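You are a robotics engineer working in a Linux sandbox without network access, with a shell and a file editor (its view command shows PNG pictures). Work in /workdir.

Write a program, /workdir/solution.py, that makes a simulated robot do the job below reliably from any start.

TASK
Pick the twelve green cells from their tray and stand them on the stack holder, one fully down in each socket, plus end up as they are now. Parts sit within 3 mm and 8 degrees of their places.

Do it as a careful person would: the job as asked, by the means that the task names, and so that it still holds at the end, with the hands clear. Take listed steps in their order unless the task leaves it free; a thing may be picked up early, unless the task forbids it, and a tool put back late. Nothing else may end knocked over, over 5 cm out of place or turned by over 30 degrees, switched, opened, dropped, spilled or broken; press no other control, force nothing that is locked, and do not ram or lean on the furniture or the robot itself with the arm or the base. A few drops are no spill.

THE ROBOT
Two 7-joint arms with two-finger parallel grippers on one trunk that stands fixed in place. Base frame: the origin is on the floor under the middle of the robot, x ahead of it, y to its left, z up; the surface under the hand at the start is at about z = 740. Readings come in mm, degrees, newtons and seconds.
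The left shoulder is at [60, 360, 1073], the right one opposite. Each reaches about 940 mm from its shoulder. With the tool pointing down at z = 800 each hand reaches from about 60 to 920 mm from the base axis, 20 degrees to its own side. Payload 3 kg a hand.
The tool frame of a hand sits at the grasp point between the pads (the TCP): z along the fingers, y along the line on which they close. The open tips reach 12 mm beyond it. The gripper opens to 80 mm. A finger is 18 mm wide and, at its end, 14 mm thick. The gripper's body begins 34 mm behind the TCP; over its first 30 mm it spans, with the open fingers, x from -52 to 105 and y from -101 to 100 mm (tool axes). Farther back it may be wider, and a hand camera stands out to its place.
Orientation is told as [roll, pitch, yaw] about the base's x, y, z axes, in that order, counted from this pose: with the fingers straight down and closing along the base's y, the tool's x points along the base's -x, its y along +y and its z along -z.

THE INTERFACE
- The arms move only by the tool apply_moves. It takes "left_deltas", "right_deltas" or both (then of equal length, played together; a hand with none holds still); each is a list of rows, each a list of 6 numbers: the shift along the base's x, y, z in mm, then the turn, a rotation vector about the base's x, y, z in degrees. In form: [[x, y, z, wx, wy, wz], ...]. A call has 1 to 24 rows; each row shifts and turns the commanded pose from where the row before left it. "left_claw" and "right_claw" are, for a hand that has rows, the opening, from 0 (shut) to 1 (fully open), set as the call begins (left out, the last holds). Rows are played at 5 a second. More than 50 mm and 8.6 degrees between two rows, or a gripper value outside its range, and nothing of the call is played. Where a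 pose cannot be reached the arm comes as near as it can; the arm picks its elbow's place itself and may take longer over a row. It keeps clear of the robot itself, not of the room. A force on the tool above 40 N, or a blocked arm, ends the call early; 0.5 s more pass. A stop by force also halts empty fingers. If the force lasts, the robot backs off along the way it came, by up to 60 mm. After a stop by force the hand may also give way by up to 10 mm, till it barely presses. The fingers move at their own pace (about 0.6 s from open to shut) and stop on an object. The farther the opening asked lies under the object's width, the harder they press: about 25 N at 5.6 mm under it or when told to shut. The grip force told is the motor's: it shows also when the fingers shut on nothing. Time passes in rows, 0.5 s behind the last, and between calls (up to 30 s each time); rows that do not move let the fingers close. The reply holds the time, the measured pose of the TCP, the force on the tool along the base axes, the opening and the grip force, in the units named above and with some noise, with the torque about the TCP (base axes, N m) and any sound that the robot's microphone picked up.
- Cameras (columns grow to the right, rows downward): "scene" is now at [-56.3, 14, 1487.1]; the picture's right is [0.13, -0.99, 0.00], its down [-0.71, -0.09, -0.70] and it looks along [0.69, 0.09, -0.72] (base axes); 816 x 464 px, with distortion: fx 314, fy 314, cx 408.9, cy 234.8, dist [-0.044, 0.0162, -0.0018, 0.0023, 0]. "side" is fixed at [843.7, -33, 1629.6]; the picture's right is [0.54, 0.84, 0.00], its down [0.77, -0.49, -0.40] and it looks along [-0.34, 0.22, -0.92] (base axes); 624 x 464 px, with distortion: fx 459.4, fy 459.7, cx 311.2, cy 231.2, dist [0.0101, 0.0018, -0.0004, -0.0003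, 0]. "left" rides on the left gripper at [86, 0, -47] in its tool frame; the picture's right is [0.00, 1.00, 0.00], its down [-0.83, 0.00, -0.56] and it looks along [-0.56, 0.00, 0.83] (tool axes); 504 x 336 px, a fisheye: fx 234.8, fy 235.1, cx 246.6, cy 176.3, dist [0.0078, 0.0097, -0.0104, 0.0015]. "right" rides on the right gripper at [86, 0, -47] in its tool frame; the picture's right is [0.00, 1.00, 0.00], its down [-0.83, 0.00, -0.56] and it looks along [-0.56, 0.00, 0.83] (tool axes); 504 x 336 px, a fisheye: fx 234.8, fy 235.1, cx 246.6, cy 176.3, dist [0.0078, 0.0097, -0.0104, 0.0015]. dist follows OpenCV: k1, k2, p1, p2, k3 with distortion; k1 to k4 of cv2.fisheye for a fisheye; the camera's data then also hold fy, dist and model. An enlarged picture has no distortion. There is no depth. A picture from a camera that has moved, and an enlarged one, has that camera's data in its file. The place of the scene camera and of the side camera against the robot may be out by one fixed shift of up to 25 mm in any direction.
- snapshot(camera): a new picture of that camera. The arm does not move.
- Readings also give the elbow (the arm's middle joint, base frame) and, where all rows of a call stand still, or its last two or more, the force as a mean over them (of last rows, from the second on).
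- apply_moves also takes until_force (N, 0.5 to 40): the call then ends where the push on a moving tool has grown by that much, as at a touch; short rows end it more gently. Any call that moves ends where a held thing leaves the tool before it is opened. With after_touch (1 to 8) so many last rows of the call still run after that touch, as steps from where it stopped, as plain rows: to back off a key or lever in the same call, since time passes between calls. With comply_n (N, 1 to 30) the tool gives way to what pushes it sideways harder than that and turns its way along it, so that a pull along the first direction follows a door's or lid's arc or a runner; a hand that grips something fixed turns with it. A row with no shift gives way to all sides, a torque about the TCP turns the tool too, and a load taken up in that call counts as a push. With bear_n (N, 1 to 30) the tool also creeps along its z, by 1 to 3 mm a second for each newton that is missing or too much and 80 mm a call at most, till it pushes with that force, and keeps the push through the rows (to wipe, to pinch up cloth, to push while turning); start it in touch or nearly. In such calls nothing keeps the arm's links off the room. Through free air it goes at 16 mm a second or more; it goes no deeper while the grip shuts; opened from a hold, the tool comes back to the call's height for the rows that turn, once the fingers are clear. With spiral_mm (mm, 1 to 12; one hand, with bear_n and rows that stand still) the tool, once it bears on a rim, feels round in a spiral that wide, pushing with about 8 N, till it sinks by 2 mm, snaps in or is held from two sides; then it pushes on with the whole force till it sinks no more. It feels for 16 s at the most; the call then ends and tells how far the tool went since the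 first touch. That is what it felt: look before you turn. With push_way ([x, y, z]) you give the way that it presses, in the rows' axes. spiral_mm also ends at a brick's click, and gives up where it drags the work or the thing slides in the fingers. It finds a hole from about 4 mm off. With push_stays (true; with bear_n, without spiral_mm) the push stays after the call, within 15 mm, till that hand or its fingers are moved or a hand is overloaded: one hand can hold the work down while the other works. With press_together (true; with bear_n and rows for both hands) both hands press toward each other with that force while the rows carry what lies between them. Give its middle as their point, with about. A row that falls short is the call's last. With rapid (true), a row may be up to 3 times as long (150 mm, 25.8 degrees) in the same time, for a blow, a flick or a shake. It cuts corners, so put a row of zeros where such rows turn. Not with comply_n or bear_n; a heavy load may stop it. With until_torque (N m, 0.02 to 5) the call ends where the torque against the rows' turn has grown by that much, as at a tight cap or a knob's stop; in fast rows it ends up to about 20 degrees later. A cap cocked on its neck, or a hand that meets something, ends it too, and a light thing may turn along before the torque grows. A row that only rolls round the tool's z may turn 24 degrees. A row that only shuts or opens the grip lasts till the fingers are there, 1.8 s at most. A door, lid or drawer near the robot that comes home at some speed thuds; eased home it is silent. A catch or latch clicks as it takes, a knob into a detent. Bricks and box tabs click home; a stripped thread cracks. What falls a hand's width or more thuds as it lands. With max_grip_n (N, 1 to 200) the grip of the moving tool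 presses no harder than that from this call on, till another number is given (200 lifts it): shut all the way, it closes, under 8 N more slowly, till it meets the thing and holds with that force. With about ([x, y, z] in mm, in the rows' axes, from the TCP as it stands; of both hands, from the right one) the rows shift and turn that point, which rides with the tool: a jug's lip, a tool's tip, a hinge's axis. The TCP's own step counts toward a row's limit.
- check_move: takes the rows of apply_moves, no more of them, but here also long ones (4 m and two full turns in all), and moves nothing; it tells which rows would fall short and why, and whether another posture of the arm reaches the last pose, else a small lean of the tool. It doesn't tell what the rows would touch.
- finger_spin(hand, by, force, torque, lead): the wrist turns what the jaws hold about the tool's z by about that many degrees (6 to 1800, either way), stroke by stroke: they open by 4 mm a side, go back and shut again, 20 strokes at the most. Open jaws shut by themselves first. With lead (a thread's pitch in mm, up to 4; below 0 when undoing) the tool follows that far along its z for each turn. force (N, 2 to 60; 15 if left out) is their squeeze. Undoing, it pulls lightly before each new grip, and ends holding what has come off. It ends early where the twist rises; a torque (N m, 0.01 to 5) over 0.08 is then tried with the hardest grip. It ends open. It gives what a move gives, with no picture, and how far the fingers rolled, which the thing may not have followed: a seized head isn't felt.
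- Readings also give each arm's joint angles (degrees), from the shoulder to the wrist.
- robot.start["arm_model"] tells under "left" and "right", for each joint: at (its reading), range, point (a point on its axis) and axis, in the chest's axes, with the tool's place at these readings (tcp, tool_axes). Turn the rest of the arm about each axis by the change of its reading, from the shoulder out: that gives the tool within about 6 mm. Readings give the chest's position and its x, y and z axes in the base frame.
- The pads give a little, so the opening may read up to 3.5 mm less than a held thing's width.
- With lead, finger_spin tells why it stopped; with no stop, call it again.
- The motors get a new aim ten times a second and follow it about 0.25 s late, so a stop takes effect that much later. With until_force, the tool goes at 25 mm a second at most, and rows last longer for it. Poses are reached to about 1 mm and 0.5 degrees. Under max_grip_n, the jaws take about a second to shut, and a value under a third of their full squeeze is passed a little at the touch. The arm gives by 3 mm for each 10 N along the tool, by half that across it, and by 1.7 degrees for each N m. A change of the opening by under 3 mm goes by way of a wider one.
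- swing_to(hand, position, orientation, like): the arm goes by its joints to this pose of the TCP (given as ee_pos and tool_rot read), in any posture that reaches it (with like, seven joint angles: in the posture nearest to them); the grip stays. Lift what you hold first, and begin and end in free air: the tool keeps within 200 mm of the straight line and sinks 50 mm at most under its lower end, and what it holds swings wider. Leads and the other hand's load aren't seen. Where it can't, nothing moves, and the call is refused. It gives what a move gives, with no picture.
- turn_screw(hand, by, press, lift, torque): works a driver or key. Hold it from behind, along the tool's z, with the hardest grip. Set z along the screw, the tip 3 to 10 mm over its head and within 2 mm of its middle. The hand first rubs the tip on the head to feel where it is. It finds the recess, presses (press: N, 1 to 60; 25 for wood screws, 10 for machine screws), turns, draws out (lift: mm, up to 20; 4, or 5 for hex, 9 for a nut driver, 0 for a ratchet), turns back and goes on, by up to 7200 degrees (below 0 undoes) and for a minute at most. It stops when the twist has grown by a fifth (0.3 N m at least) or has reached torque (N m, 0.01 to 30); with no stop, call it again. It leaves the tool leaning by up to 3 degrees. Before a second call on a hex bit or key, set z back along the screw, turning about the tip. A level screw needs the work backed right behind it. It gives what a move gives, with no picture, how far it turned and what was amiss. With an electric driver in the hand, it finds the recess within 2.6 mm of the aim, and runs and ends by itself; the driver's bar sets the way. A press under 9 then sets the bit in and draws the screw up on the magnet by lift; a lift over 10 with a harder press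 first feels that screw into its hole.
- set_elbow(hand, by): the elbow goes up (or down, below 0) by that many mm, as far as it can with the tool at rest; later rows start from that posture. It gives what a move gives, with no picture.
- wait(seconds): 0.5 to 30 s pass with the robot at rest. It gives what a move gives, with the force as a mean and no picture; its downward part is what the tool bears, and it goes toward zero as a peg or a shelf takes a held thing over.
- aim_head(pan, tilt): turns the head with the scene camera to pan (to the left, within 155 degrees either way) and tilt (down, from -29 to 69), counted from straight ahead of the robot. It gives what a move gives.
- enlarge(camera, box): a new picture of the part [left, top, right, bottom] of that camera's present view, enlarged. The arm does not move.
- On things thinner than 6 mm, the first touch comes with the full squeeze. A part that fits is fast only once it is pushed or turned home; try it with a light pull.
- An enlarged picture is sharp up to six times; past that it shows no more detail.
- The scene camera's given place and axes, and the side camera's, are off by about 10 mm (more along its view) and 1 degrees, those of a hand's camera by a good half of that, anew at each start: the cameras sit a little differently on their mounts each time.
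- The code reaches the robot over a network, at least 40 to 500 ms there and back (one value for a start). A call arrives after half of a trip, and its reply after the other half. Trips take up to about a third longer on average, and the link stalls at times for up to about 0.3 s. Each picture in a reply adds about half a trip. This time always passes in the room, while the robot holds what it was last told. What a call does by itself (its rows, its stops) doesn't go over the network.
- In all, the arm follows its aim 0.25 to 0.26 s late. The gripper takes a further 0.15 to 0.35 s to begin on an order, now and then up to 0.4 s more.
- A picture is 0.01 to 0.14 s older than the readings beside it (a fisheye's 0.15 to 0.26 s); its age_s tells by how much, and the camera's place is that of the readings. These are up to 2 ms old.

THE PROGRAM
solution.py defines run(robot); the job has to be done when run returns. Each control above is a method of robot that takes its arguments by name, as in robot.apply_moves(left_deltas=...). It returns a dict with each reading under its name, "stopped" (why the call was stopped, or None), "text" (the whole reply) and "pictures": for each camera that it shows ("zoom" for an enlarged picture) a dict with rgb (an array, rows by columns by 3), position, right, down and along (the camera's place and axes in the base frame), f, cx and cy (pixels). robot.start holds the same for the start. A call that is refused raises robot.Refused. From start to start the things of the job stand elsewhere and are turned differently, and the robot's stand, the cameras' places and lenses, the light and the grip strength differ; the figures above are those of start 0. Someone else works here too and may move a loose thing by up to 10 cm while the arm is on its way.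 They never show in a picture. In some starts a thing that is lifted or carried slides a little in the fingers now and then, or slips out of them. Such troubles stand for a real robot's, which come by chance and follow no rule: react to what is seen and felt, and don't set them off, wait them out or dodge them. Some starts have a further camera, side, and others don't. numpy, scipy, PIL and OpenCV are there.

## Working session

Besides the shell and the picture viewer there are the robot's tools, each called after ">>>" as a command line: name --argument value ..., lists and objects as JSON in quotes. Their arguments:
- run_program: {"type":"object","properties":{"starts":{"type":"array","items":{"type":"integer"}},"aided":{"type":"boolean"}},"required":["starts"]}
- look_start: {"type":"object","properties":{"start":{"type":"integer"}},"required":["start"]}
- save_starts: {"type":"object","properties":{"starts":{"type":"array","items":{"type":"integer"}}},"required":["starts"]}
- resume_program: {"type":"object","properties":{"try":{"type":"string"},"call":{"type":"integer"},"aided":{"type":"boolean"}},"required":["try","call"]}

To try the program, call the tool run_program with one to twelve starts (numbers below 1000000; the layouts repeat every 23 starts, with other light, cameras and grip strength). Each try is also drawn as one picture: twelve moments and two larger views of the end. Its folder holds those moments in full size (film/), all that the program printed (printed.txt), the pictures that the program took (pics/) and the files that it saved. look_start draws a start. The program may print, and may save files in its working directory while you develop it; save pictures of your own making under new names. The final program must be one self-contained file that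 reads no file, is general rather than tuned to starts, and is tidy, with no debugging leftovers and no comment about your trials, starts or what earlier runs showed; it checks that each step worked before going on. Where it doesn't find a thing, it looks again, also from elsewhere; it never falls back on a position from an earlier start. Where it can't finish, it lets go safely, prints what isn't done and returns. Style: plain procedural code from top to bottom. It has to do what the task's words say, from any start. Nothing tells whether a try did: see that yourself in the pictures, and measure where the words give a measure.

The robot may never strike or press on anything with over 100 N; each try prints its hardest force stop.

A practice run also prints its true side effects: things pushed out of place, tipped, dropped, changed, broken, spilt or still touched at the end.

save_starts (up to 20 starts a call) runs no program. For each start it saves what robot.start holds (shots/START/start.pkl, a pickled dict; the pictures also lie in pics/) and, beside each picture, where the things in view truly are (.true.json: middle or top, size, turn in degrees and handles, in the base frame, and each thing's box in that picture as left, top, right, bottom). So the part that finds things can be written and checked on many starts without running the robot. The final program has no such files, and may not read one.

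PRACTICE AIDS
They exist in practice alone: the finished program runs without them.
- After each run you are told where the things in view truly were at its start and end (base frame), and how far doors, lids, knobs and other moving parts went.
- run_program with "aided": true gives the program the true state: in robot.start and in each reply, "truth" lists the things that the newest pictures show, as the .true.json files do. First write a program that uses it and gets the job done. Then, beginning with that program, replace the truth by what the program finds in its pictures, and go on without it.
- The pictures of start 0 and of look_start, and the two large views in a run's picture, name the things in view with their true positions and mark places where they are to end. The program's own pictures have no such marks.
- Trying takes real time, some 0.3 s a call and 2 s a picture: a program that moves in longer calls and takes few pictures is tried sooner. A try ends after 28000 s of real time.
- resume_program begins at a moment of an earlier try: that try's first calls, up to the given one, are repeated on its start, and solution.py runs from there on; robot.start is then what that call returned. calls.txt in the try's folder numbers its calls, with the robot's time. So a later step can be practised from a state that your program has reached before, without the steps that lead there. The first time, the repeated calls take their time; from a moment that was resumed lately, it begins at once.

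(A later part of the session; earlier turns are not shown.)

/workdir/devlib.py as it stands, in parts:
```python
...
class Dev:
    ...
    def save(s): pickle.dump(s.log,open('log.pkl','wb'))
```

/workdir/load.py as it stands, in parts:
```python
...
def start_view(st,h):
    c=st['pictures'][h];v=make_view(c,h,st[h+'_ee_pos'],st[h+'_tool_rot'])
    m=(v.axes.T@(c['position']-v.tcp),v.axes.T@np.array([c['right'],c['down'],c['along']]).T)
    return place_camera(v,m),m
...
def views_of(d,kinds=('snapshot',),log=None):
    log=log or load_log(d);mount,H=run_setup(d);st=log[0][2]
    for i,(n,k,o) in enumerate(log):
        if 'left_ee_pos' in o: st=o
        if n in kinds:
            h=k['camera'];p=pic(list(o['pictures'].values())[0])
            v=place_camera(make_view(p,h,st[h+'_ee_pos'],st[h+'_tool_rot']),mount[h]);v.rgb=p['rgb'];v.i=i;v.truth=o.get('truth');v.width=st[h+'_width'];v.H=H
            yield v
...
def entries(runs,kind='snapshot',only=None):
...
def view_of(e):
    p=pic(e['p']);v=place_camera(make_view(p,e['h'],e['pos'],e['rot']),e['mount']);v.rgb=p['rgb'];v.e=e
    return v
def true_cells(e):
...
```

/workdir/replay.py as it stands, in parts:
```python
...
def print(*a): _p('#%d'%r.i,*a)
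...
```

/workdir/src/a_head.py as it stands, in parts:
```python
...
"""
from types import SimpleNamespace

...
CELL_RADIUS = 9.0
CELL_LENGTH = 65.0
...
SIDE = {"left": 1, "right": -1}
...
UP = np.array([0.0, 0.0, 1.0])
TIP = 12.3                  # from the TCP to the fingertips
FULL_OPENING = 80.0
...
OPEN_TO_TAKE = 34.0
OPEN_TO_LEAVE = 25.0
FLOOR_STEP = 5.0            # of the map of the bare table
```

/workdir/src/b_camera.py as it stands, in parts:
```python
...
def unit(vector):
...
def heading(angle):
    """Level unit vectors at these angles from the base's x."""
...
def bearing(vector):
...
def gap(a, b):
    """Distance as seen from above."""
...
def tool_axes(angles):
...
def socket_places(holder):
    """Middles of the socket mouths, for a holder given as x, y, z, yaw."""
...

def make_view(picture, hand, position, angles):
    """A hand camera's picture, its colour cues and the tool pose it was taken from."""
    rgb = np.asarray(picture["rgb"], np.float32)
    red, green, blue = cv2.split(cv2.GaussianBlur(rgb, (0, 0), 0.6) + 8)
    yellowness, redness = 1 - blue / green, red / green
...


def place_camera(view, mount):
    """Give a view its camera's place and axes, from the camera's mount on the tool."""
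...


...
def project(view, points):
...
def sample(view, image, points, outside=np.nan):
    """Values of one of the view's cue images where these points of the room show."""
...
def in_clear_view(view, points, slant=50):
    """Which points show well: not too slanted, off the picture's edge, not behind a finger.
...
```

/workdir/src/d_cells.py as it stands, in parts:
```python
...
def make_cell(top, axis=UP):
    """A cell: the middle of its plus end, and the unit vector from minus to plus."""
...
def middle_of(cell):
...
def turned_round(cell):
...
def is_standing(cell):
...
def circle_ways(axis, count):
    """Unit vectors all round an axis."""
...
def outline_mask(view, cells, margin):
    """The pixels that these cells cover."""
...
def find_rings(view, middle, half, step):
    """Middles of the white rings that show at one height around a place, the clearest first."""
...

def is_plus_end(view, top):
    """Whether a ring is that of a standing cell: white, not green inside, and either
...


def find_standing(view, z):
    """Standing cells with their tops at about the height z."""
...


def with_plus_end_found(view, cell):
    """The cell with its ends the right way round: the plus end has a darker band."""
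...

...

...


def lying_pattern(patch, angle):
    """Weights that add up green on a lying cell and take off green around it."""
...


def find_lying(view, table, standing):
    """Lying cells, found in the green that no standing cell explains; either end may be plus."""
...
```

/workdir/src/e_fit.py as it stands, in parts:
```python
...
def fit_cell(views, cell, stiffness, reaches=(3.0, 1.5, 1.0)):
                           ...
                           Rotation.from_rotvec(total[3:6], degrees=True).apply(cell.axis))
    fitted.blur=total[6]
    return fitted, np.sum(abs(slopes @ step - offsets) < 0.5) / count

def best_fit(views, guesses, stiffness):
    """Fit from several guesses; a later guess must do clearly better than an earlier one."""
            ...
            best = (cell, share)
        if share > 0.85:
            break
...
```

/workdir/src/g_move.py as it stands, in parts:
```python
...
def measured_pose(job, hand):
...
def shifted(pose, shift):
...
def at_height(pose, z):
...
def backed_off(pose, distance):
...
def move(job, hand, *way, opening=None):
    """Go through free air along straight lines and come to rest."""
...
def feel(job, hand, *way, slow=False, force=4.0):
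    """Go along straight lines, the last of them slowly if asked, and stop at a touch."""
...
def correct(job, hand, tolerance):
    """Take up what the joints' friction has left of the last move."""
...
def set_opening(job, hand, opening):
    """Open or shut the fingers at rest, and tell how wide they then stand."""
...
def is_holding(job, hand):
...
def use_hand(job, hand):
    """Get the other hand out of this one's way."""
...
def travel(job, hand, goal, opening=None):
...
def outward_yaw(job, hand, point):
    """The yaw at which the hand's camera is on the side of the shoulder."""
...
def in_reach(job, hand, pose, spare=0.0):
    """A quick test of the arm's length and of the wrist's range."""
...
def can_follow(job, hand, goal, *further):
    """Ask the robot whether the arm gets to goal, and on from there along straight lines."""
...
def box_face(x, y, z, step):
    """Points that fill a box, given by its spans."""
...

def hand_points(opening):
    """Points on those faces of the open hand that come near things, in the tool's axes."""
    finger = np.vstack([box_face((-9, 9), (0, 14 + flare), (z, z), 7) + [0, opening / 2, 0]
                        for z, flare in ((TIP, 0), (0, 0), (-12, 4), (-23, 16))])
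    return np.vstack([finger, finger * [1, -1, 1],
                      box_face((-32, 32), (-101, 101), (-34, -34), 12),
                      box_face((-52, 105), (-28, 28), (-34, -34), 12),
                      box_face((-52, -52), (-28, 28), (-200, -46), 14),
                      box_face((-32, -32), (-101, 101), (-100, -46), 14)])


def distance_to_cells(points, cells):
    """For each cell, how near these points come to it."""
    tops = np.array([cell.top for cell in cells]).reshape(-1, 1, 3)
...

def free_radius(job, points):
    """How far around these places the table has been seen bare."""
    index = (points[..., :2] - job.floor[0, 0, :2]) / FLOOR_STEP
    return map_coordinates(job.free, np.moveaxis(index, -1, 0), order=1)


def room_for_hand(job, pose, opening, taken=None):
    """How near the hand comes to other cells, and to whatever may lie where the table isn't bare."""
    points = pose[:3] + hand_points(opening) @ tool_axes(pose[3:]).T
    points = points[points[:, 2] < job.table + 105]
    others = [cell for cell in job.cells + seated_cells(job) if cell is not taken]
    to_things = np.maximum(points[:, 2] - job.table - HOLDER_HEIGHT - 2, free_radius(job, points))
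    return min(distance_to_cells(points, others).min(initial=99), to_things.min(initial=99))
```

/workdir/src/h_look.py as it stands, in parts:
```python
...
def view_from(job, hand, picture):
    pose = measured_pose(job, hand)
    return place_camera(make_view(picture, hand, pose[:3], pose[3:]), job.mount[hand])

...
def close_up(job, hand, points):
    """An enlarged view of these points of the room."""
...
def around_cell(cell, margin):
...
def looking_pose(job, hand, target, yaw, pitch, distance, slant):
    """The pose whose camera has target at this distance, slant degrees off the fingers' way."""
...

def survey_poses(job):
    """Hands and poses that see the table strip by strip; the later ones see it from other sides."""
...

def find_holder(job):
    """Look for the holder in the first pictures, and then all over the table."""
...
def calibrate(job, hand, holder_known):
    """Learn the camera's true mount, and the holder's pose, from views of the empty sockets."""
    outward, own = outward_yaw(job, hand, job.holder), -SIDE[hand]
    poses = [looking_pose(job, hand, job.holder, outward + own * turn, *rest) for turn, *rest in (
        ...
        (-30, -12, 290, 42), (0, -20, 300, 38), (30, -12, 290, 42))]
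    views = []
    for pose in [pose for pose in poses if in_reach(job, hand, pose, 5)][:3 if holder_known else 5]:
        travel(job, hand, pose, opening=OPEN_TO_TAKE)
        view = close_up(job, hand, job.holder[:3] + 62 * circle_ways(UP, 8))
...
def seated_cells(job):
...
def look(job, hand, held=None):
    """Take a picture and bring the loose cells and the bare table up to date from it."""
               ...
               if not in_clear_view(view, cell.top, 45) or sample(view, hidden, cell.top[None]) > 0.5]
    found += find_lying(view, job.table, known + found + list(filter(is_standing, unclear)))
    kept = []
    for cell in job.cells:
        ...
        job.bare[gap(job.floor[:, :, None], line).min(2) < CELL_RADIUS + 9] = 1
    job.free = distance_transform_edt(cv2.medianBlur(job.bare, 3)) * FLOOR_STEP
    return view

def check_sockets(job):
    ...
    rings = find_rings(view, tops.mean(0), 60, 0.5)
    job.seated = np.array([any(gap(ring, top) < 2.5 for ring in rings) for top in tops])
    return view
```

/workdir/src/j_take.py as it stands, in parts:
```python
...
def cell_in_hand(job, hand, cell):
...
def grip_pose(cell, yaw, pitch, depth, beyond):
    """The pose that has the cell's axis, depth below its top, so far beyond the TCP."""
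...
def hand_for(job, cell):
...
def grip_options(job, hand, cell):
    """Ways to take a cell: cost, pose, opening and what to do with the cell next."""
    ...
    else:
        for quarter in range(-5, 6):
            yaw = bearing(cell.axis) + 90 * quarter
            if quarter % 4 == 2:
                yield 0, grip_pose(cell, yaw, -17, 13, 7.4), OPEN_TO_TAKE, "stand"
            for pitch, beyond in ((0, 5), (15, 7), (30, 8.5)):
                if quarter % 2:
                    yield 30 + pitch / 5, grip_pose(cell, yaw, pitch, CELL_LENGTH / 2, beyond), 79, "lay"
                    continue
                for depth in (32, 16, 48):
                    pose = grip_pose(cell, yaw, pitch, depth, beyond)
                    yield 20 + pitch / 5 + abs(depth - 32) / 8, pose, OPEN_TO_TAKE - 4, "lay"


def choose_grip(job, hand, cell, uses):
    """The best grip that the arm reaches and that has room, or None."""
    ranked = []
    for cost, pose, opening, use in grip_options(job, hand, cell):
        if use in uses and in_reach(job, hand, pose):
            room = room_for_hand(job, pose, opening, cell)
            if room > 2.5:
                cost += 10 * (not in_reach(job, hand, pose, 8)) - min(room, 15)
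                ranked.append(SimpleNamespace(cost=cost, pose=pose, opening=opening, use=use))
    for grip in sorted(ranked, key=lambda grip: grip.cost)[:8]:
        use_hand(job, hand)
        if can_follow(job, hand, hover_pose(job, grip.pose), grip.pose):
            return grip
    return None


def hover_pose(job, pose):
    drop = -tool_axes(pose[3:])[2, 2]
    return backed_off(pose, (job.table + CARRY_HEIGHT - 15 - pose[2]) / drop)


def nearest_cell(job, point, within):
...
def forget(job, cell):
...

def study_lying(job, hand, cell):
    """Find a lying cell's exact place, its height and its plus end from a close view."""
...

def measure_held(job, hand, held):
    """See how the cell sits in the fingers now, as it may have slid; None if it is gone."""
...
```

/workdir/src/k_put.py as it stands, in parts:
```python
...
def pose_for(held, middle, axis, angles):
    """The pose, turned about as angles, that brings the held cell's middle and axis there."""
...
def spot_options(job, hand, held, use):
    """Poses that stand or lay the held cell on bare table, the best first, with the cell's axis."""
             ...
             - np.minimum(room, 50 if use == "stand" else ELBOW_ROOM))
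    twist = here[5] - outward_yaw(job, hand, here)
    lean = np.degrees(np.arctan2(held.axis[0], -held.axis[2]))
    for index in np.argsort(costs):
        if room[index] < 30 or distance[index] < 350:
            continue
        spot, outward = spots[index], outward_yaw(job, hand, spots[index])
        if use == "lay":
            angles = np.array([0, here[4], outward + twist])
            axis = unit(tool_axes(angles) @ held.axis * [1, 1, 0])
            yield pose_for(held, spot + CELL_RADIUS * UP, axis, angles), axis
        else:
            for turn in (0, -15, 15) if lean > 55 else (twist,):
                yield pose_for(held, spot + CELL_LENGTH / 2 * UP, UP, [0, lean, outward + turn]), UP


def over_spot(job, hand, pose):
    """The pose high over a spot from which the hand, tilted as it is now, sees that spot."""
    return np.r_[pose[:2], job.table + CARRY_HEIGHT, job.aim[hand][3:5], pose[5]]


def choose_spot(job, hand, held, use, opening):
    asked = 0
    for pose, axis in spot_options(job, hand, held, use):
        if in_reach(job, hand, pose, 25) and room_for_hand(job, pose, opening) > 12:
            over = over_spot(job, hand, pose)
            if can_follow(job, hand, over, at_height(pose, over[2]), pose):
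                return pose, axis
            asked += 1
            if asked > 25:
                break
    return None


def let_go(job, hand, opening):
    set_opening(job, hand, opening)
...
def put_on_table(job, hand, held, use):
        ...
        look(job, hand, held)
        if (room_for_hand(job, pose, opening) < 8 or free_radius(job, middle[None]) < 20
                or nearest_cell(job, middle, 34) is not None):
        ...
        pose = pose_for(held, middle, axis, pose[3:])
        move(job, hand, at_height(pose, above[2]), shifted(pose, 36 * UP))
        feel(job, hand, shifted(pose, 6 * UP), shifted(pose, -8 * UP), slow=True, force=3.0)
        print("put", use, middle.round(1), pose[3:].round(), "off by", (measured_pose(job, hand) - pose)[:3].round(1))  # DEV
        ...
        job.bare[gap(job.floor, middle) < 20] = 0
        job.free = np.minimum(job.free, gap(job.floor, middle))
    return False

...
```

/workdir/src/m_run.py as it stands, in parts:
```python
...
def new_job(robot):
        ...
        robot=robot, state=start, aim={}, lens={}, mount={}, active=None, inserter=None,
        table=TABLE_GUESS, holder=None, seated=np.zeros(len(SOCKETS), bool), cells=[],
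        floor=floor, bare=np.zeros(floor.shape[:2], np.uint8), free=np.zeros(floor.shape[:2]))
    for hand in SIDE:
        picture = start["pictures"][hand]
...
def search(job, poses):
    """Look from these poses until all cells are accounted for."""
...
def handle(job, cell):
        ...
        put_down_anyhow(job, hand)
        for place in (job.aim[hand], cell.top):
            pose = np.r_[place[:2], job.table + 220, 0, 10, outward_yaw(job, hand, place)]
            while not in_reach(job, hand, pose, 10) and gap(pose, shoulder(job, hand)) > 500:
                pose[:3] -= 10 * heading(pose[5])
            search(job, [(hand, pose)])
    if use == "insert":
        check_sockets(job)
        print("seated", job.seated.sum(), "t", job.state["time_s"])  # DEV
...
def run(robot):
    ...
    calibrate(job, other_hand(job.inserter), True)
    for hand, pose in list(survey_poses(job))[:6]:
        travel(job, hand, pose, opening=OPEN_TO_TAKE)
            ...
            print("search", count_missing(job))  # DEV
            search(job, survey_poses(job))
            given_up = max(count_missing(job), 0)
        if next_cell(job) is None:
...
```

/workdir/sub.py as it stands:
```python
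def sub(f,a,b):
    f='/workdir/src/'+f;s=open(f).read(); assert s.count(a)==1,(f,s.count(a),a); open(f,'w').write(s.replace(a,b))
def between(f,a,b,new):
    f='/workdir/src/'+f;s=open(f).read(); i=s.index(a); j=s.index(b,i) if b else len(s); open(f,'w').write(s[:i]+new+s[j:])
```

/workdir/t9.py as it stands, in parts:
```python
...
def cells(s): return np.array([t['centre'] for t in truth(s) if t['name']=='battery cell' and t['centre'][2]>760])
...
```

```bash
cd /workdir && cut -c1-260 runs/013_start5/dev.txt
```

```text
#0 {'at': [16.0, 9.35, 4.52, 109.82, -0.84, 60.85, 20.85], 'range': [[-164.0, 164.0], [-99.0, 99.0], [-164.0, 164.0], [6.0, 174.0], [-164.0, 164.0], [-33.0, 179.0], [-209.0, 119.0]], 'point': [[60.0, -360.0, 0.0], [60.0, -360.0, 0.0], [109.3, -345.9, 311.8], [
#1 [ 470. -420.  793.] -45 in_reach True follow True
#5     True True [ 468. -420.  794.    0.   73.  -53.] [-13.  46. -11. 105.  34. 101.   9.] [ 334. -441. 1232.]
#8 [ 470. -420.  793.] -60 in_reach True follow True
#11     True True [ 470. -422.  793.    1.   73.  -67.] [-14.  44. -14. 112.  46.  97.  10.] [ 323. -447. 1248.]
#14 [ 470. -420.  793.] -75 in_reach True follow True
#17     True True [ 468. -421.  793.    0.   73.  -83.] [-13.  40. -17. 121.  58.  93.  11.] [ 311. -442. 1265.]
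#20 [ 470. -420.  793.] -90 in_reach True follow True
#23     True True [ 469. -421.  794.    0.   73.  -98.] [-10.  38. -21. 129.  71.  90.  10.] [ 303. -436. 1274.]
#26 [ 470. -650.  793.] 45 in_reach True follow True
#29     True True [ 470. -651.  793.   -0.   73.   10.] [  2.  63. -31.  84. -11. 100. -35.] [ 372. -391. 1155.]
#32 [ 470. -650.  793.] 60 in_reach True follow True
#35    [call 35 apply_moves stopped: stopped in row 3 (right hand): the arm was blocked (hand on something outside); the commanded pose is now the measured one]
#35     True False [ 464. -653.  814.   -2.   72.   23.] [  8.  54. -32.  99. -22.  87. -36.] [ 361. -360. 1204.]
#38 [ 470. -650.  793.] 75 in_reach True follow True
#41     True True [ 471. -651.  794.   -0.   73.   39.] [ 11.  52. -29. 106. -34.  78. -34.] [ 360. -342. 1212.]
#44 [ 470. -650.  793.] 90 in_reach True follow True
#47     True True [ 471. -650.  794.   -1.   73.   54.] [ 13.  47. -29. 116. -48.  68. -30.] [ 340. -335. 1237.]
#50 [ 400. -420.  793.] -60 in_reach True follow True
#53     True True [ 400. -418.  794.   -0.   73.  -70.] [-42.  37.  11. 127.  32.  83.  15.] [ 257. -521. 1278.]
#56 [ 400. -420.  793.] -90 in_reach True follow True
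#59     True True [ 401. -419.  794.    0.   73. -100.] [-44.  31.   6. 140.  59.  75.  10.] [ 233. -512. 1304.]
#62 [ 540. -420.  793.] -75 in_reach True follow True
#65     True True [ 540. -420.  793.    0.   73.  -82.] [-84.  76.  59. 112.  -4.  68.  60.] [ 162. -668. 1109.]
#68 [ 540. -420.  793.] -90 in_reach True follow True
#71     True True [ 538. -419.  793.   -0.   73.  -97.] [-61.  46.  33. 121.  46.  64.  30.] [ 236. -580. 1238.]
#74 [ 540. -420.  793.] -105 in_reach False follow True
#77     True True [ 538. -419.  793.    0.   73. -112.] [  1.  41. -30. 127.  91.  92.  16.] [ 324. -398. 1262.]
```

View /workdir/runs/013_start5/film.png

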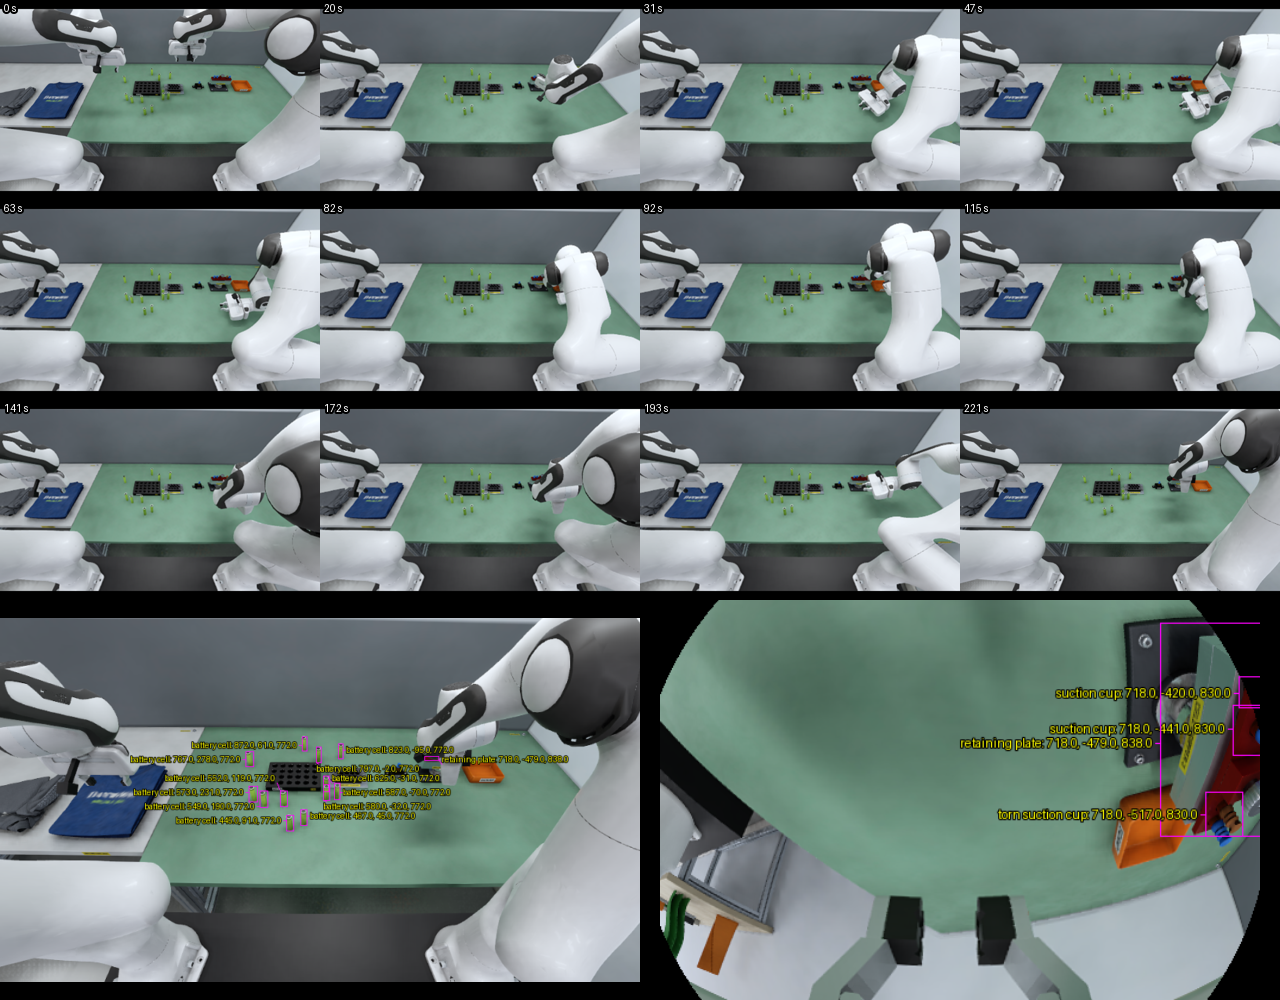

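```bash
cd /workdir && cp -r src src_v2 && python3 - <<'E'
from sub import *
between('b_camera.py','def make_view','def place_camera','''def make_view(picture, position, angles):
    """A hand camera's picture as colour cues, and the tool pose it was taken from.

    Colours are judged against the green mat, which takes out the camera's colour cast."""
    rgb = np.asarray(picture["rgb"], np.float32)
    red, green, blue = cv2.split(cv2.GaussianBlur(rgb, (0, 0), 0.6) + 8)
    mat = (red < 0.88 * green) & (blue > 0.65 * green) & (green > 50)
    redness, blueness = (tint / (np.median(tint[mat]) if mat.mean() > 0.03 else usual)
                         for tint, usual in ((red / green, 0.75), (blue / green, 0.87)))
    light = green / max(np.median(green), 60)
    return SimpleNamespace(
        tcp=np.array(position), axes=tool_axes(angles),
        focal=np.array([picture["f"], picture.get("fy", picture["f"])]),
        centre=np.array([picture["cx"], picture["cy"]]),
        fisheye=picture["dist"] if picture.get("model") == "fisheye" else None,
        light=np.log(green), grey=light, chroma=light * (1 - blue / green),
        white=np.log(light * (redness + blueness) / 2) + np.clip(1.5 * np.log(redness * blueness), 0, 0.33),
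        lime=np.clip((0.91 - blueness) / 0.29, 0, 1) * np.clip((1.24 - redness) / 0.1, 0, 1),
        bare=(abs(blueness - 1) < 0.15) & (abs(redness - 1) < 0.13) & (green > 40))


''')
sub('h_look.py','make_view(picture, hand, pose','make_view(picture, pose')
s=open('load.py').read()
s=s.replace("make_view(c,h,","make_view(c,").replace("make_view(p,h,","make_view(p,").replace("make_view(p,e['h'],","make_view(p,")
open('load.py','w').write(s)
E
grep -n "\.hand" src/*.py; time python3 t15.py 012 011
```

```text
817 {('012_start20', 'fp'): 1, ('011_start16', 'fp'): 2, ('011_start16', 'lfp'): 7}
real	1m41.451s
user	2m57.028s
sys	0m13.135s
```

View /tmp/m.png

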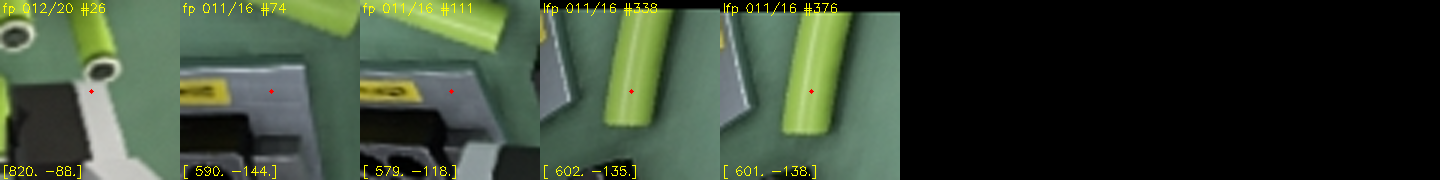

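```bash
cd /workdir && cat > t17.py <<'E'
exec(open('load.py').read())
from multiprocessing import Pool
import sys
def feats(view,top):
    ways = heading(np.arange(16) * 22.5)
    inside, inner, outer, beyond = (sample(view, view.white, top + r * ways, -1) for r in (5.8, 7.6, 8.4, 11.3))
    ring = np.maximum(inner, outer)
    near_side = heading(bearing(view.eye - top) + np.array([-25.0, 0.0, 25.0]))
    flank = top + CELL_RADIUS * near_side[:, None] - np.linspace(9, 42, 6)[:, None] * UP
    return [np.percentile(ring,20),np.percentile(ring-beyond,25),np.median(ring-inside),min(ring-beyond),np.ptp(ring),sample(view, view.lime, flank, 0).mean(),sample(view, view.lime, top + 5 * ways, 1).mean(),sample(view, view.lime, top + 8.1 * ways, 1).mean(),gap(top,view.eye)/(view.eye[2]-top[2])]
def one(e):
    v=view_of(e);T=true_cells(e);z=e['H'][2]+35;out=[]
    hidden=outline_mask(v,[c for c in T if c.top[2]>815],3.0);done=[]
    for top in find_rings(v, np.r_[v.eye[:2], z], round(min(1.5 * (v.eye[2] - z), 360)), 1.0):
        if in_clear_view(v,top,54) and sample(v,hidden,top[None])<.5:
            d=min([gap(c.top,top) for c in T if is_standing(c)],default=99)
            if d<8 and all(gap(top,t)>16 for t in done): done.append(top);out.append([1]+feats(v,top))
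            elif all(gap(top,t)>16 for t in done): out.append([0]+feats(v,top))
    return out
if __name__=='__main__':
    R=np.array([x for r in Pool(2).map(one,list(entries(sys.argv[1:]))) for x in r]);np.save('/tmp/R.npy',R)
    T=R[R[:,0]==1,1:];F=R[R[:,0]==0,1:];print(len(T),len(F))
    print('ring20 rise ring-in minrise ptp flank limein limering slant')
    for n,X in(('oblique',T[T[:,8]>.3]),('nadir',T[T[:,8]<=.3])):
        print(n,len(X));print(np.percentile(X,[0,1,10,50,99,100],axis=0))
    G=F[(F[:,0]>-.05)&(F[:,6]<.4)&(F[:,1]>.06)];print(len(G));print(G[np.argsort(-G[:,5])][:8]);print(G[np.argsort(-np.minimum(G[:,1]-.22,G[:,2]-.17))][:6]);print(G[np.argsort(-G[:,3])][:4])
E
python3 t17.py 011 012
cat > t18.py <<'E'
"socket checks"
exec(open('load.py').read())
import sys,collections
bad=collections.Counter();n=0;errs=[]
for e in entries(sys.argv[1:],'enlarge'):
    H=e['H'];tops=socket_places(H)+51*UP
    if not(e['w']>20 and gap(e['pos'],H)<40 and e['i']>36 and abs(e['rot'][1])<2 and abs(e['pos'][2]-895)<8): continue
    v=view_of(e);T=true_cells(e)
    true=np.array([any(gap(c.top,t)<3 and abs(c.top[2]-t[2])<3 for c in T) for t in tops])
    rings=find_rings(v,tops.mean(0),60,.5)
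    d=np.array([min([gap(r,t) for r in rings],default=99) for t in tops]);n+=1;errs+=list(d[true])
    if ((d<2.5)!=true).any(): bad[e['d']]+=1;print(e['d'],e['i'],d.round(1),true.sum())
print(n,bad,np.percentile(errs,[50,99,100]))
E
python3 t18.py 011 012 | tail
```

```text
1210 11604
ring20 rise ring-in minrise ptp flank limein limering slant
oblique 1103
[[-0.02  0.05 -0.11 -0.4   0.08  0.4   0.    0.    0.3 ]
 [ 0.13  0.16  0.02  0.03  0.1   0.96  0.    0.    0.32]
 [ 0.41  0.37  0.21  0.19  0.17  1.    0.    0.    0.52]
 [ 0.6   0.63  0.52  0.5   0.27  1.    0.    0.    0.76]
 [ 0.87  1.14  0.9   0.95  0.62  1.    0.    0.04  1.35]
 [ 0.93  1.44  0.97  1.18  0.95  1.    0.01  0.15  1.37]]
nadir 107
[[ 0.43  0.61 -0.15  0.41  0.07  0.    0.    0.    0.01]
 [ 0.57  0.62 -0.1   0.45  0.09  0.    0.    0.    0.02]
 [ 0.66  0.7  -0.07  0.59  0.12  0.2   0.    0.    0.09]
 [ 0.78  0.83  0.32  0.72  0.19  0.96  0.    0.    0.2 ]
 [ 0.93  1.29  0.9   1.09  0.46  1.    0.    0.04  0.3 ]
 [ 0.95  1.42  0.9   1.2   0.63  1.    0.    0.04  0.3 ]]
1036
[[ 0.39  0.06 -0.   -0.11  0.33  0.63  0.    0.    0.98]
 [ 0.47  0.16 -0.1  -0.01  0.7   0.62  0.    0.    1.23]
 [ 0.2   0.06  0.01 -0.04  0.38  0.52  0.    0.    1.31]
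 [ 0.43  0.07  0.   -0.09  0.33  0.46  0.    0.    1.08]
 [ 0.04  0.08  0.06 -0.79  1.19  0.36  0.    0.    0.91]
 [ 0.06  0.18 -0.15 -0.08  0.91  0.34  0.    0.01  0.67]
 [ 0.03  0.23 -0.15 -0.14  0.96  0.33  0.    0.    0.66]
 [-0.02  0.15 -0.12 -0.05  1.07  0.29  0.    0.    0.68]]
[[-0.03  0.33  0.1  -0.39  1.16  0.    0.    0.    0.63]
 [ 0.27  0.2   0.09 -0.4   0.88  0.    0.    0.    0.86]
 [ 0.21  0.17  0.08 -0.14  0.83  0.    0.    0.    1.03]
 [ 0.05  0.13  0.14 -0.19  0.79  0.    0.    0.    1.08]
 [ 0.19  0.24  0.07 -0.03  1.47  0.    0.    0.    0.9 ]
 [ 0.07  0.15  0.07 -0.18  0.42  0.    0.    0.    1.04]]
[[ 0.03  0.87 -0.04  0.76  0.92  0.    0.    0.    0.19]
 [ 0.02  0.28 -0.33  0.17  0.92  0.    0.    0.    1.37]
 [ 0.04  0.25 -0.03  0.13  1.2   0.    0.    0.    1.18]
 [ 0.45  0.21 -0.04  0.13  0.27  0.    0.    0.    0.95]]
165 Counter() [0.24 1.36 2.25]
```

```bash
cd /workdir && python3 - <<'E'
from sub import *
between('d_cells.py','def is_plus_end','def find_standing','''def green_on_ring(view, cell):
    """How green the rim of a cell's top face is: it is white at the plus end, green at the other."""
    return sample(view, view.lime, cell.top + 8.1 * circle_ways(cell.axis, 16), 0.5).mean()


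def is_plus_end(view, top):
    """Whether a ring is that of a standing cell: white, and either on top of a green side
    or, where that does not show, distinct all round."""
    inner, outer, beyond = (sample(view, view.white, top + r * circle_ways(UP, 16), -1) for r in (7.6, 8.4, 11.3))
    ring = np.maximum(inner, outer)
    near_side = heading(bearing(view.eye - top) + np.array([-25.0, 0.0, 25.0]))
    flank = top + CELL_RADIUS * near_side[:, None] - np.linspace(9, 42, 6)[:, None] * UP
    return (np.percentile(ring, 20) > -0.05 and green_on_ring(view, make_cell(top)) < 0.4
            and (np.percentile(ring - beyond, 25) > 0.06 and sample(view, view.lime, flank, 0).mean() > 0.75
                 or min(ring - beyond) > 0.3 and np.ptp(ring) < 0.65))


''')
between('d_cells.py','def with_plus_end_found','def lying_pattern','''def plus_evidence(view, cell):
    """How much a cell's top looks like the plus end, which has a darker band and a white ring."""
    sight = unit(view.eye - cell.top)
    side = unit(np.cross(cell.axis, sight))
    ways = unit(np.cross(side, cell.axis) + np.linspace(-0.8, 0.8, 7)[:, None] * side)
    band, body = (np.median(sample(view, view.light, cell.top + CELL_RADIUS * ways[:, None]
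                                   - np.linspace(*depths, 5)[:, None] * cell.axis, 0))
                  for depths in ((2, 4.5), (7.5, 11)))
    return np.clip(body - band, -0.4, 0.4) + max(sight @ cell.axis - 0.15, 0) * (1 - 2 * green_on_ring(view, cell))


''')
sub('e_fit.py','    fitted.blur=total[6]\n','')
open('src/e_fit.py','a').write('''

def search_green(views, known, place, table):
    """Middle and axis, at any tilt, of the cell near a place that best fills the views' green.

    The green of known cells is left out. Random poses are tried, then ever nearer the best."""
    greens = [view.lime * (1 - outline_mask(view, known, 1.5)) for view in views]
    random = np.random.default_rng(0)
    middles = np.r_[place[:2], table + 50] + random.uniform(-1, 1, (24000, 3)) * [35, 35, 42]
    axes = unit(random.normal(size=middles.shape))
    for spread in (4.0, 3.0, 2.0, 1.0, 0.5, 0.0):
        line = middles + np.linspace(-30, 30, 7)[:, None, None] * axes
        score = -gap(middles, place) / 300
        for view, green in zip(views, greens):
            side = unit(np.cross(axes, view.eye - middles))
            for across, front, weight in ((0, 9, 1), (-6.5, 6, 1), (6.5, 6, 1), (-12, 0, -0.7), (12, 0, -0.7)):
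                points = line + across * side + front * np.cross(side, axes)
                score += weight * sample(view, green, points, 0).mean(0)
        best = np.repeat(np.argsort(-score)[:40], 40)
        middles = middles[best] + spread * random.normal(size=(len(best), 3))
        axes = unit(axes[best] + spread / 25 * random.normal(size=(len(best), 3)))
    return middles[0], axes[0]


def find_any_cell(views, known, place, table):
    """The exact pose of a cell near a place, lying, leaning or standing; None if there is none."""
    middle, axis = search_green(views, known, place, table)
    guesses = [make_cell(middle + reach * way, way) for reach in (35, 32.5, 30) for way in (axis, -axis)]
    cell, share = best_fit(views, guesses, np.diag([0.05] * 6))
    print("study", middle_of(cell).round(1), cell.axis.round(2), round(share, 2), [np.round([plus_evidence(v, end) for v in views], 2) for end in (cell, turned_round(cell))])  # DEV
    if share < 0.5:
        return None
    return max(cell, turned_round(cell), key=lambda end: sum(plus_evidence(view, end) for view in views))
''')
sub('e_fit.py','        if share > 0.85:','        if share > 0.88:')

# room
between('g_move.py','def hand_points','def distance_to_cells','''def hand_points(opening):
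    """Points on those faces of the open hand and wrist that come near things, in the tool's axes."""
    finger = np.vstack([box_face((-9, 9), (0, 14 + flare), (z, z), 7) + [0, opening / 2, 0]
                        for z, flare in ((TIP, 0), (0, 0), (-12, 4), (-23, 16))])
    return np.vstack([finger, finger * [1, -1, 1],
                      box_face((-32, 32), (-101, 101), (-34, -34), 12),
                      box_face((-52, 105), (-28, 28), (-34, -34), 12),
                      box_face((-52, -52), (-28, 28), (-100, -46), 14),
                      box_face((-32, -32), (-101, 101), (-100, -46), 14),
                      box_face((-52, -52), (-60, 60), (-300, -114), 16)])


''')
between('g_move.py','def free_radius',None,'''def free_radius(job, points):
    """How far around these places the table has been seen bare; below zero where it is not."""
    index = (points[..., :2] - job.floor[0, 0, :2]) / FLOOR_STEP
    return map_coordinates(job.free, np.moveaxis(index, -1, 0), order=1, cval=-99)


def room_for_hand(job, pose, opening, things_height, taken=None):
    """How near the hand comes to other cells, and to things so high where the table isn't bare."""
    points = pose[:3] + hand_points(opening) @ tool_axes(pose[3:]).T
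    points = points[points[:, 2] < job.table + TALL_THINGS + 15]
    heights = points[:, 2] - job.table
    others = [cell for cell in job.cells + seated_cells(job) if cell is not taken]
    to_things = np.maximum(heights - things_height, free_radius(job, points)).min(initial=99)
    return distance_to_cells(points, others).min(initial=99), to_things if heights.min(initial=99) > 0 else -99
''')
sub('a_head.py','FLOOR_STEP = 5.0 ','LOW_THINGS = 32.0           # height taken for the tray and the holder\nTALL_THINGS = 130.0         # and for anything else on the table\nFLOOR_STEP = 5.0 ')

# looking
between('h_look.py','def survey_poses','def find_holder','''def poses_round(job, hand, target):
    """Poses in reach that show a place from different sides."""
    outward, own = outward_yaw(job, hand, target), -SIDE[hand]
    poses = [looking_pose(job, hand, target, outward + own * turn, *rest) for turn, *rest in (
        (-70, 0, 240, 25), (0, 22, 165, 30), (0, 0, 175, 42), (90, 0, 170, 25), (170, 22, 190, 35),
        (-30, -12, 290, 42), (0, -20, 300, 38), (30, -12, 290, 42), (-70, 20, 200, 25), (180, 0, 200, 35))]
    return [pose for pose in poses if in_reach(job, hand, pose, 5)]


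def survey_poses(job):
    """Hands and poses that see the table: first the work area, then more of it and other sides."""
    near, far = (460,), (460, 645, 830)
    for height, yaw, y, xs in ((300, 0, -520, near), (230, 0, -180, far), (230, 0, 180, far), (300, 0, 420, near),
                               (200, 80, 260, far), (200, 80, 0, far), (200, 80, -260, far),
                               (300, 0, -520, far), (300, 0, 520, far), (200, -80, 100, far), (200, -80, -100, far)):
        hand = "left" if y > 0 else "right"
        for x in xs:
            pose = np.array([x, y, job.table + height, 0, 0, -SIDE[hand] * yaw])
            while not in_reach(job, hand, pose, 5) and pose[0] > x - 100:
                pose[0] -= 10
            if in_reach(job, hand, pose):
                yield hand, pose


''')
between('h_look.py','    outward, own = outward_yaw(job, hand, job.holder), -SIDE[hand]','        travel(job, hand, pose, opening','''    views = []
    for pose in poses_round(job, hand, job.holder)[:3 if holder_known else 5]:
''')
sub('h_look.py','''    found += find_lying(view, job.table, known + found + list(filter(is_standing, unclear)))
''','''    found += [cell for cell in find_lying(view, job.table, known + found + list(filter(is_standing, unclear)))
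              if all(gap(middle_of(cell), place) > 15 for place in job.lookalikes)]
''')
sub('h_look.py','''    job.free = distance_transform_edt(cv2.medianBlur(job.bare, 3)) * FLOOR_STEP
''','''    bare = cv2.medianBlur(job.bare, 3)
    job.free = (distance_transform_edt(bare) - distance_transform_edt(1 - bare)) * FLOOR_STEP
''')
sub('h_look.py','gap(ring, top) < 2.5','gap(ring, top) < 3.5')
sub('h_look.py','''for top in tops])
    return view
''','''for top in tops])
    job.cells = [cell for cell in job.cells if all(gap(cell.top, top) > 6 for top in tops[job.seated])]
''')

# taking
between('j_take.py','''        for quarter in range(-5, 6):''','def hover_pose','''        for quarter in range(-5, 6):
            yaw = bearing(cell.axis) + 90 * quarter
            if quarter % 4 == 2 and cell.axis[2] > -0.05:
                yield 0, grip_pose(cell, yaw, -17, 13, 7.4), OPEN_TO_TAKE, "stand"
            for pitch, beyond in ((0, 5), (15, 7), (30, 8.5), (40, 10)):
                for offset in (0, -1, 1):
                    cost = 20 + pitch / 5 + 2 * abs(offset)
                    if quarter % 2 == 0:
                        pose = grip_pose(cell, yaw, pitch, CELL_LENGTH / 2 + 18 * offset, beyond)
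                        yield cost, pose, OPEN_TO_TAKE - 6, "lay"
                    elif abs(cell.axis[2]) < 0.15:
                        pose = grip_pose(cell, yaw, pitch, CELL_LENGTH / 2, beyond)
                        yield cost + 10, shifted(pose, 4 * offset * heading(yaw)), FULL_OPENING - 1, "lay"


def choose_grip(job, hand, cell):
    """The best grip that the arm reaches, that spares other cells and has not failed; or None."""
    ranked = []
    for cost, pose, opening, use in grip_options(job, hand, cell):
        if in_reach(job, hand, pose):
            to_cells, to_things = room_for_hand(job, pose, opening, LOW_THINGS, cell)
            if to_cells > 2.5 and to_things > -25:
                cost += (10 * (not in_reach(job, hand, pose, 8)) - min(to_cells, to_things, 15)
                         + 40 * (to_things < 2.5) + 30 * sum(abs(pose - old).max() < 3 for old in job.missed))
                ranked.append(SimpleNamespace(cost=cost, pose=pose, opening=opening, use=use))
    for grip in sorted(ranked, key=lambda grip: grip.cost)[:8]:
        use_hand(job, hand)
        if can_follow(job, hand, hover_pose(job, grip.pose), grip.pose):
            return grip
    return None


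''')
between('j_take.py','def study_lying','def measure_held','''def study(job, hand, cell):
    """Find out from close views how a cell that does not plainly stand lies or leans.

    Gives the cell, or None if it is none, and the views."""
    place, views = np.r_[middle_of(cell)[:2], job.table + 45], []
    for pose in poses_round(job, hand, place)[:3]:
        travel(job, hand, pose, opening=OPEN_TO_TAKE)
        look(job, hand)
        views.append(close_up(job, hand, np.vstack([place + 55 * circle_ways(UP, 8) + z * UP for z in (-45, 20)])))
    known = seated_cells(job) + list(filter(is_standing, job.cells))
    seen = find_any_cell(views, known, place, job.table) if len(views) > 1 else None
    middle = place if seen is None else middle_of(seen)
    job.cells = [other for other in job.cells if is_standing(other) or gap(middle_of(other), middle) > 30]
    if seen is None:
        job.lookalikes.append(place)
    else:
        seen.tries = cell.tries
        job.cells.append(seen)
    return seen, views


def look_again(job, hand, cell):
    """Bring a cell's pose up to date from near by. Gives it, or None, and the views of it."""
    if is_standing(cell):
        grip = choose_grip(job, hand, cell)
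        if grip is None:
            print("no grip", hand, cell.top.round(), cell.axis.round(1))  # DEV
            return None, []
        travel(job, hand, hover_pose(job, grip.pose), opening=grip.opening)
        view = look(job, hand)
        cell = nearest_cell(job, middle_of(cell), 40)
        if cell is None or is_standing(cell):
            return cell, [view]
    return study(job, hand, cell)


def take(job, hand, cell):
    """Grip a cell. Gives it in the tool's axes and the grip's use, or None."""
    cell, views = look_again(job, hand, cell)
    grip = None if cell is None or hand_for(job, cell) != hand else choose_grip(job, hand, cell)
    if grip is None:
        print("not taken", hand, cell and (cell.top.round(), cell.axis.round(1)))  # DEV
        return None
    travel(job, hand, hover_pose(job, grip.pose), opening=grip.opening)
    if not feel(job, hand, backed_off(grip.pose, 28)):
        job.missed.append(grip.pose)
        return None
    view = close_up(job, hand, around_cell(cell, 8))
    sight = (views[0].eye - cell.top) / (views[0].eye[2] - cell.top[2])
    guesses = [make_cell(cell.top + rise * sight, cell.axis) for rise in (0, 4, 8)]
    seen, share = best_fit(views + [view], guesses, np.diag([0.05] * 3 + [50] * 3))
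    print("take", hand, grip.use, cell.top.round(1), "fit", (seen.top - cell.top).round(1), round(share, 2), grip.pose[3:].round(), round(green_on_ring(view, seen), 1))  # DEV
    if share < 0.5 or grip.use != "lay" and green_on_ring(view, seen) > 0.5:
        job.missed.append(grip.pose)
        return None
    pose = shifted(grip.pose, seen.top - cell.top)
    if feel(job, hand, backed_off(pose, 22), pose):
        correct(job, hand, 1.3)
        set_opening(job, hand, 0)
    if not is_holding(job, hand):
        print("  missed", (measured_pose(job, hand) - pose).round(1), job.state["stopped"])  # DEV
        job.missed.append(grip.pose)
        set_opening(job, hand, grip.opening)
        feel(job, hand, backed_off(job.aim[hand], 30))
        return None
    forget(job, cell)
    held = cell_in_hand(job, hand, seen)
    if abs(held.axis[1]) > 0.7:
        return make_cell(held.top - middle_of(held) * [0, 1, 0], held.axis), grip.use
    return make_cell(held.top * [1, 0, 1], unit(held.axis * [1, 0, 1])), grip.use


''')

# putting
between('k_put.py','    twist = here[5] - outward_yaw(job, hand, here)','def over_spot','''    twist = here[5] - outward_yaw(job, hand, here)
    lean = np.degrees(np.arctan2(held.axis[0], -held.axis[2]))
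    if use == "lay":
        turns = sorted(-SIDE[hand] * np.arange(-90, 190, 45), key=lambda turn: abs(turn - twist))
    else:
        turns = (0, -30, 30, -60, 60, -85, 85) if lean > 45 else (twist,)
    for index in np.argsort(costs):
        if room[index] < 30 or distance[index] < 350:
            continue
        spot, outward = spots[index], outward_yaw(job, hand, spots[index])
        for turn in turns:
            if use == "stand":
                yield pose_for(held, spot + CELL_LENGTH / 2 * UP, UP, [0, lean, outward + turn]), UP
                continue
            angles = [0, here[4], outward + turn]
            axis = unit(tool_axes(angles) @ held.axis * [1, 1, 0])
            if axis @ heading(outward) < -0.3:
                yield pose_for(held, spot + CELL_RADIUS * UP, axis, angles), axis


''')
between('k_put.py','def choose_spot','def let_go','''def choose_spot(job, hand, held, use, opening):
    """The best pose to put the held cell down, if it can be with the whole hand over bare table."""
    for things_height in (TALL_THINGS, LOW_THINGS):
        roomy = ((pose, axis) for pose, axis in spot_options(job, hand, held, use)
                 if in_reach(job, hand, pose, 25) and min(room_for_hand(job, pose, opening, things_height)) > 12)
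        for pose, axis in islice(roomy, 15):
            over = over_spot(job, hand, pose)
            if can_follow(job, hand, over, at_height(pose, over[2]), pose):
                print("  spot", things_height)  # DEV
                return pose, axis
    return None


''')
sub('a_head.py','from types import','from itertools import islice\nfrom types import')
sub('k_put.py','if (room_for_hand(job, pose, opening) < 8 or','if (min(room_for_hand(job, pose, opening, LOW_THINGS)) < 8 or')
sub('k_put.py','''        move(job, hand, at_height(pose, above[2]), shifted(pose, 36 * UP))
''','''        move(job, hand, at_height(pose, above[2]))
''')
sub('k_put.py','''        job.free = np.minimum(job.free, gap(job.floor, middle))
''','''        job.free = np.minimum(job.free, gap(job.floor, middle) - 20)
''')
between('m_run.py','''        for place in (job.aim[hand], cell.top):''','''    if use == "insert":
        check''','''        for place in (job.aim[hand], cell.top):
            poses = poses_round(job, hand, np.r_[place[:2], job.table + 60])
            search(job, [(hand, pose) for pose in poses[:1]])
''')
sub('m_run.py','cells=[],\n','cells=[],\n        lookalikes=[], missed=[],\n')
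sub('m_run.py','list(survey_poses(job))[:6]','islice(survey_poses(job), 8)')
sub('m_run.py','''            search(job, survey_poses(job))
''','''            job.lookalikes = []
            search(job, survey_poses(job))
''')
E
./build.sh
cat > t19.py <<'E'
exec(open('load.py').read())
import time
for d,ids in (('012_start5',(146,149)),('012_start5',(164,168)),('012_start5',(338,343)),('012_start5',(373,377)),('012_start16',(56,59)),('012_start16',(73,76)),('012_start16',(100,103)),('012_start16',(127,130)),('012_start9',(75,79)),('012_start9',(158,161))):
    E=list(entries(['012'],'enlarge',lambda e:e['d']==d and e['i'] in ids));V=[view_of(e) for e in E];T=true_cells(E[0])
    c=min(T,key=lambda c:np.linalg.norm(project(V[0],middle_of(c))-np.array(V[0].light.shape[::-1])/2))
    t=time.time();s=find_any_cell(V,[k for k in T if k is not c],middle_of(c)+[12,-15,0],740)
    print('   ',d,ids,middle_of(c),c.axis,s and s.axis.round(2),round(time.time()-t,1))
E
python3 t19.py
```

```text
1289 solution.py
study [612.9 -38.9 744.8] [ 0.6  -0.58 -0.55] 0.44 [array([0.  , 0.01], dtype=float32), array([-0.5 , -0.42])]
    012_start5 (146, 149) [603. -30. 749.] [-0.71  0.71  0.  ] None 0.4
study [ 541.7 -321.2  746.3] [-0.35  0.94 -0.01] 0.75 [array([ 0.77, -0.01]), array([-0.  ,  0.73])]
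    012_start5 (164, 168) [ 540. -319.  749.] [-0.34  0.94  0.  ] [-0.35  0.94 -0.01] 0.4
study [ 401.5 -415.4  749.8] [ 0.99  0.13 -0.  ] 1.0 [array([0.65, 0.36]), array([ 0.01, -0.46])]
    012_start5 (338, 343) [ 402. -415.  749.] [0.99 0.12 0.  ] [ 0.99  0.13 -0.  ] 0.3
study [ 401.8 -414.6  745.6] [0.93 0.09 0.35] 0.54 [array([0.31, 0.04]), array([ 0.4 , -0.02], dtype=float32)]
    012_start5 (373, 377) [ 402. -415.  749.] [0.99 0.12 0.  ] [-0.93 -0.09 -0.35] 0.4
study [ 599.8 -140.7  755.7] [ 0.37  0.66 -0.65] 0.4 [array([ 0.04, -0.01], dtype=float32), array([-0.47, -0.01])]
    012_start16 (56, 59) [ 593. -152.  749.] [-0.48 -0.87  0.  ] None 0.3
study [ 497.4 -316.5  750.8] [-0.45 -0.49  0.75] 0.24 [array([0.23, 0.26]), array([-0.  , -0.01], dtype=float32)]
    012_start16 (73, 76) [ 499. -300.  749.] [-0.68 -0.73  0.  ] None 0.3
study [ 499.1 -300.2  750.4] [ 0.68  0.73 -0.06] 0.77 [array([ 0.  , -0.01], dtype=float32), array([ 0.23, -0.  ])]
    012_start16 (100, 103) [ 499. -300.  749.] [-0.68 -0.73  0.  ] [-0.68 -0.73  0.06] 0.4
study [ 497.4 -301.5  747.5] [-0.65 -0.69  0.3 ] 0.46 [array([-0.06,  0.07]), array([ 0.  , -0.01], dtype=float32)]
    012_start16 (127, 130) [ 499. -300.  749.] [-0.68 -0.73  0.  ] None 0.4
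study [692.3 155.3 770.8] [0. 0. 1.] 0.63 [array([1.04, 0.4 ]), array([0.11, 0.4 ], dtype=float32)]
    012_start9 (75, 79) [691.  156.  772.2] [0. 0. 1.] [0. 0. 1.] 0.4
study [ 520.4 -168.5  770.3] [-0. -0.  1.] 0.78 [array([1.08, 0.15]), array([0.1 , 0.16], dtype=float32)]
    012_start9 (158, 161) [ 519.  -168.   772.2] [0. 0. 1.] [-0. -0.  1.] 0.4
```

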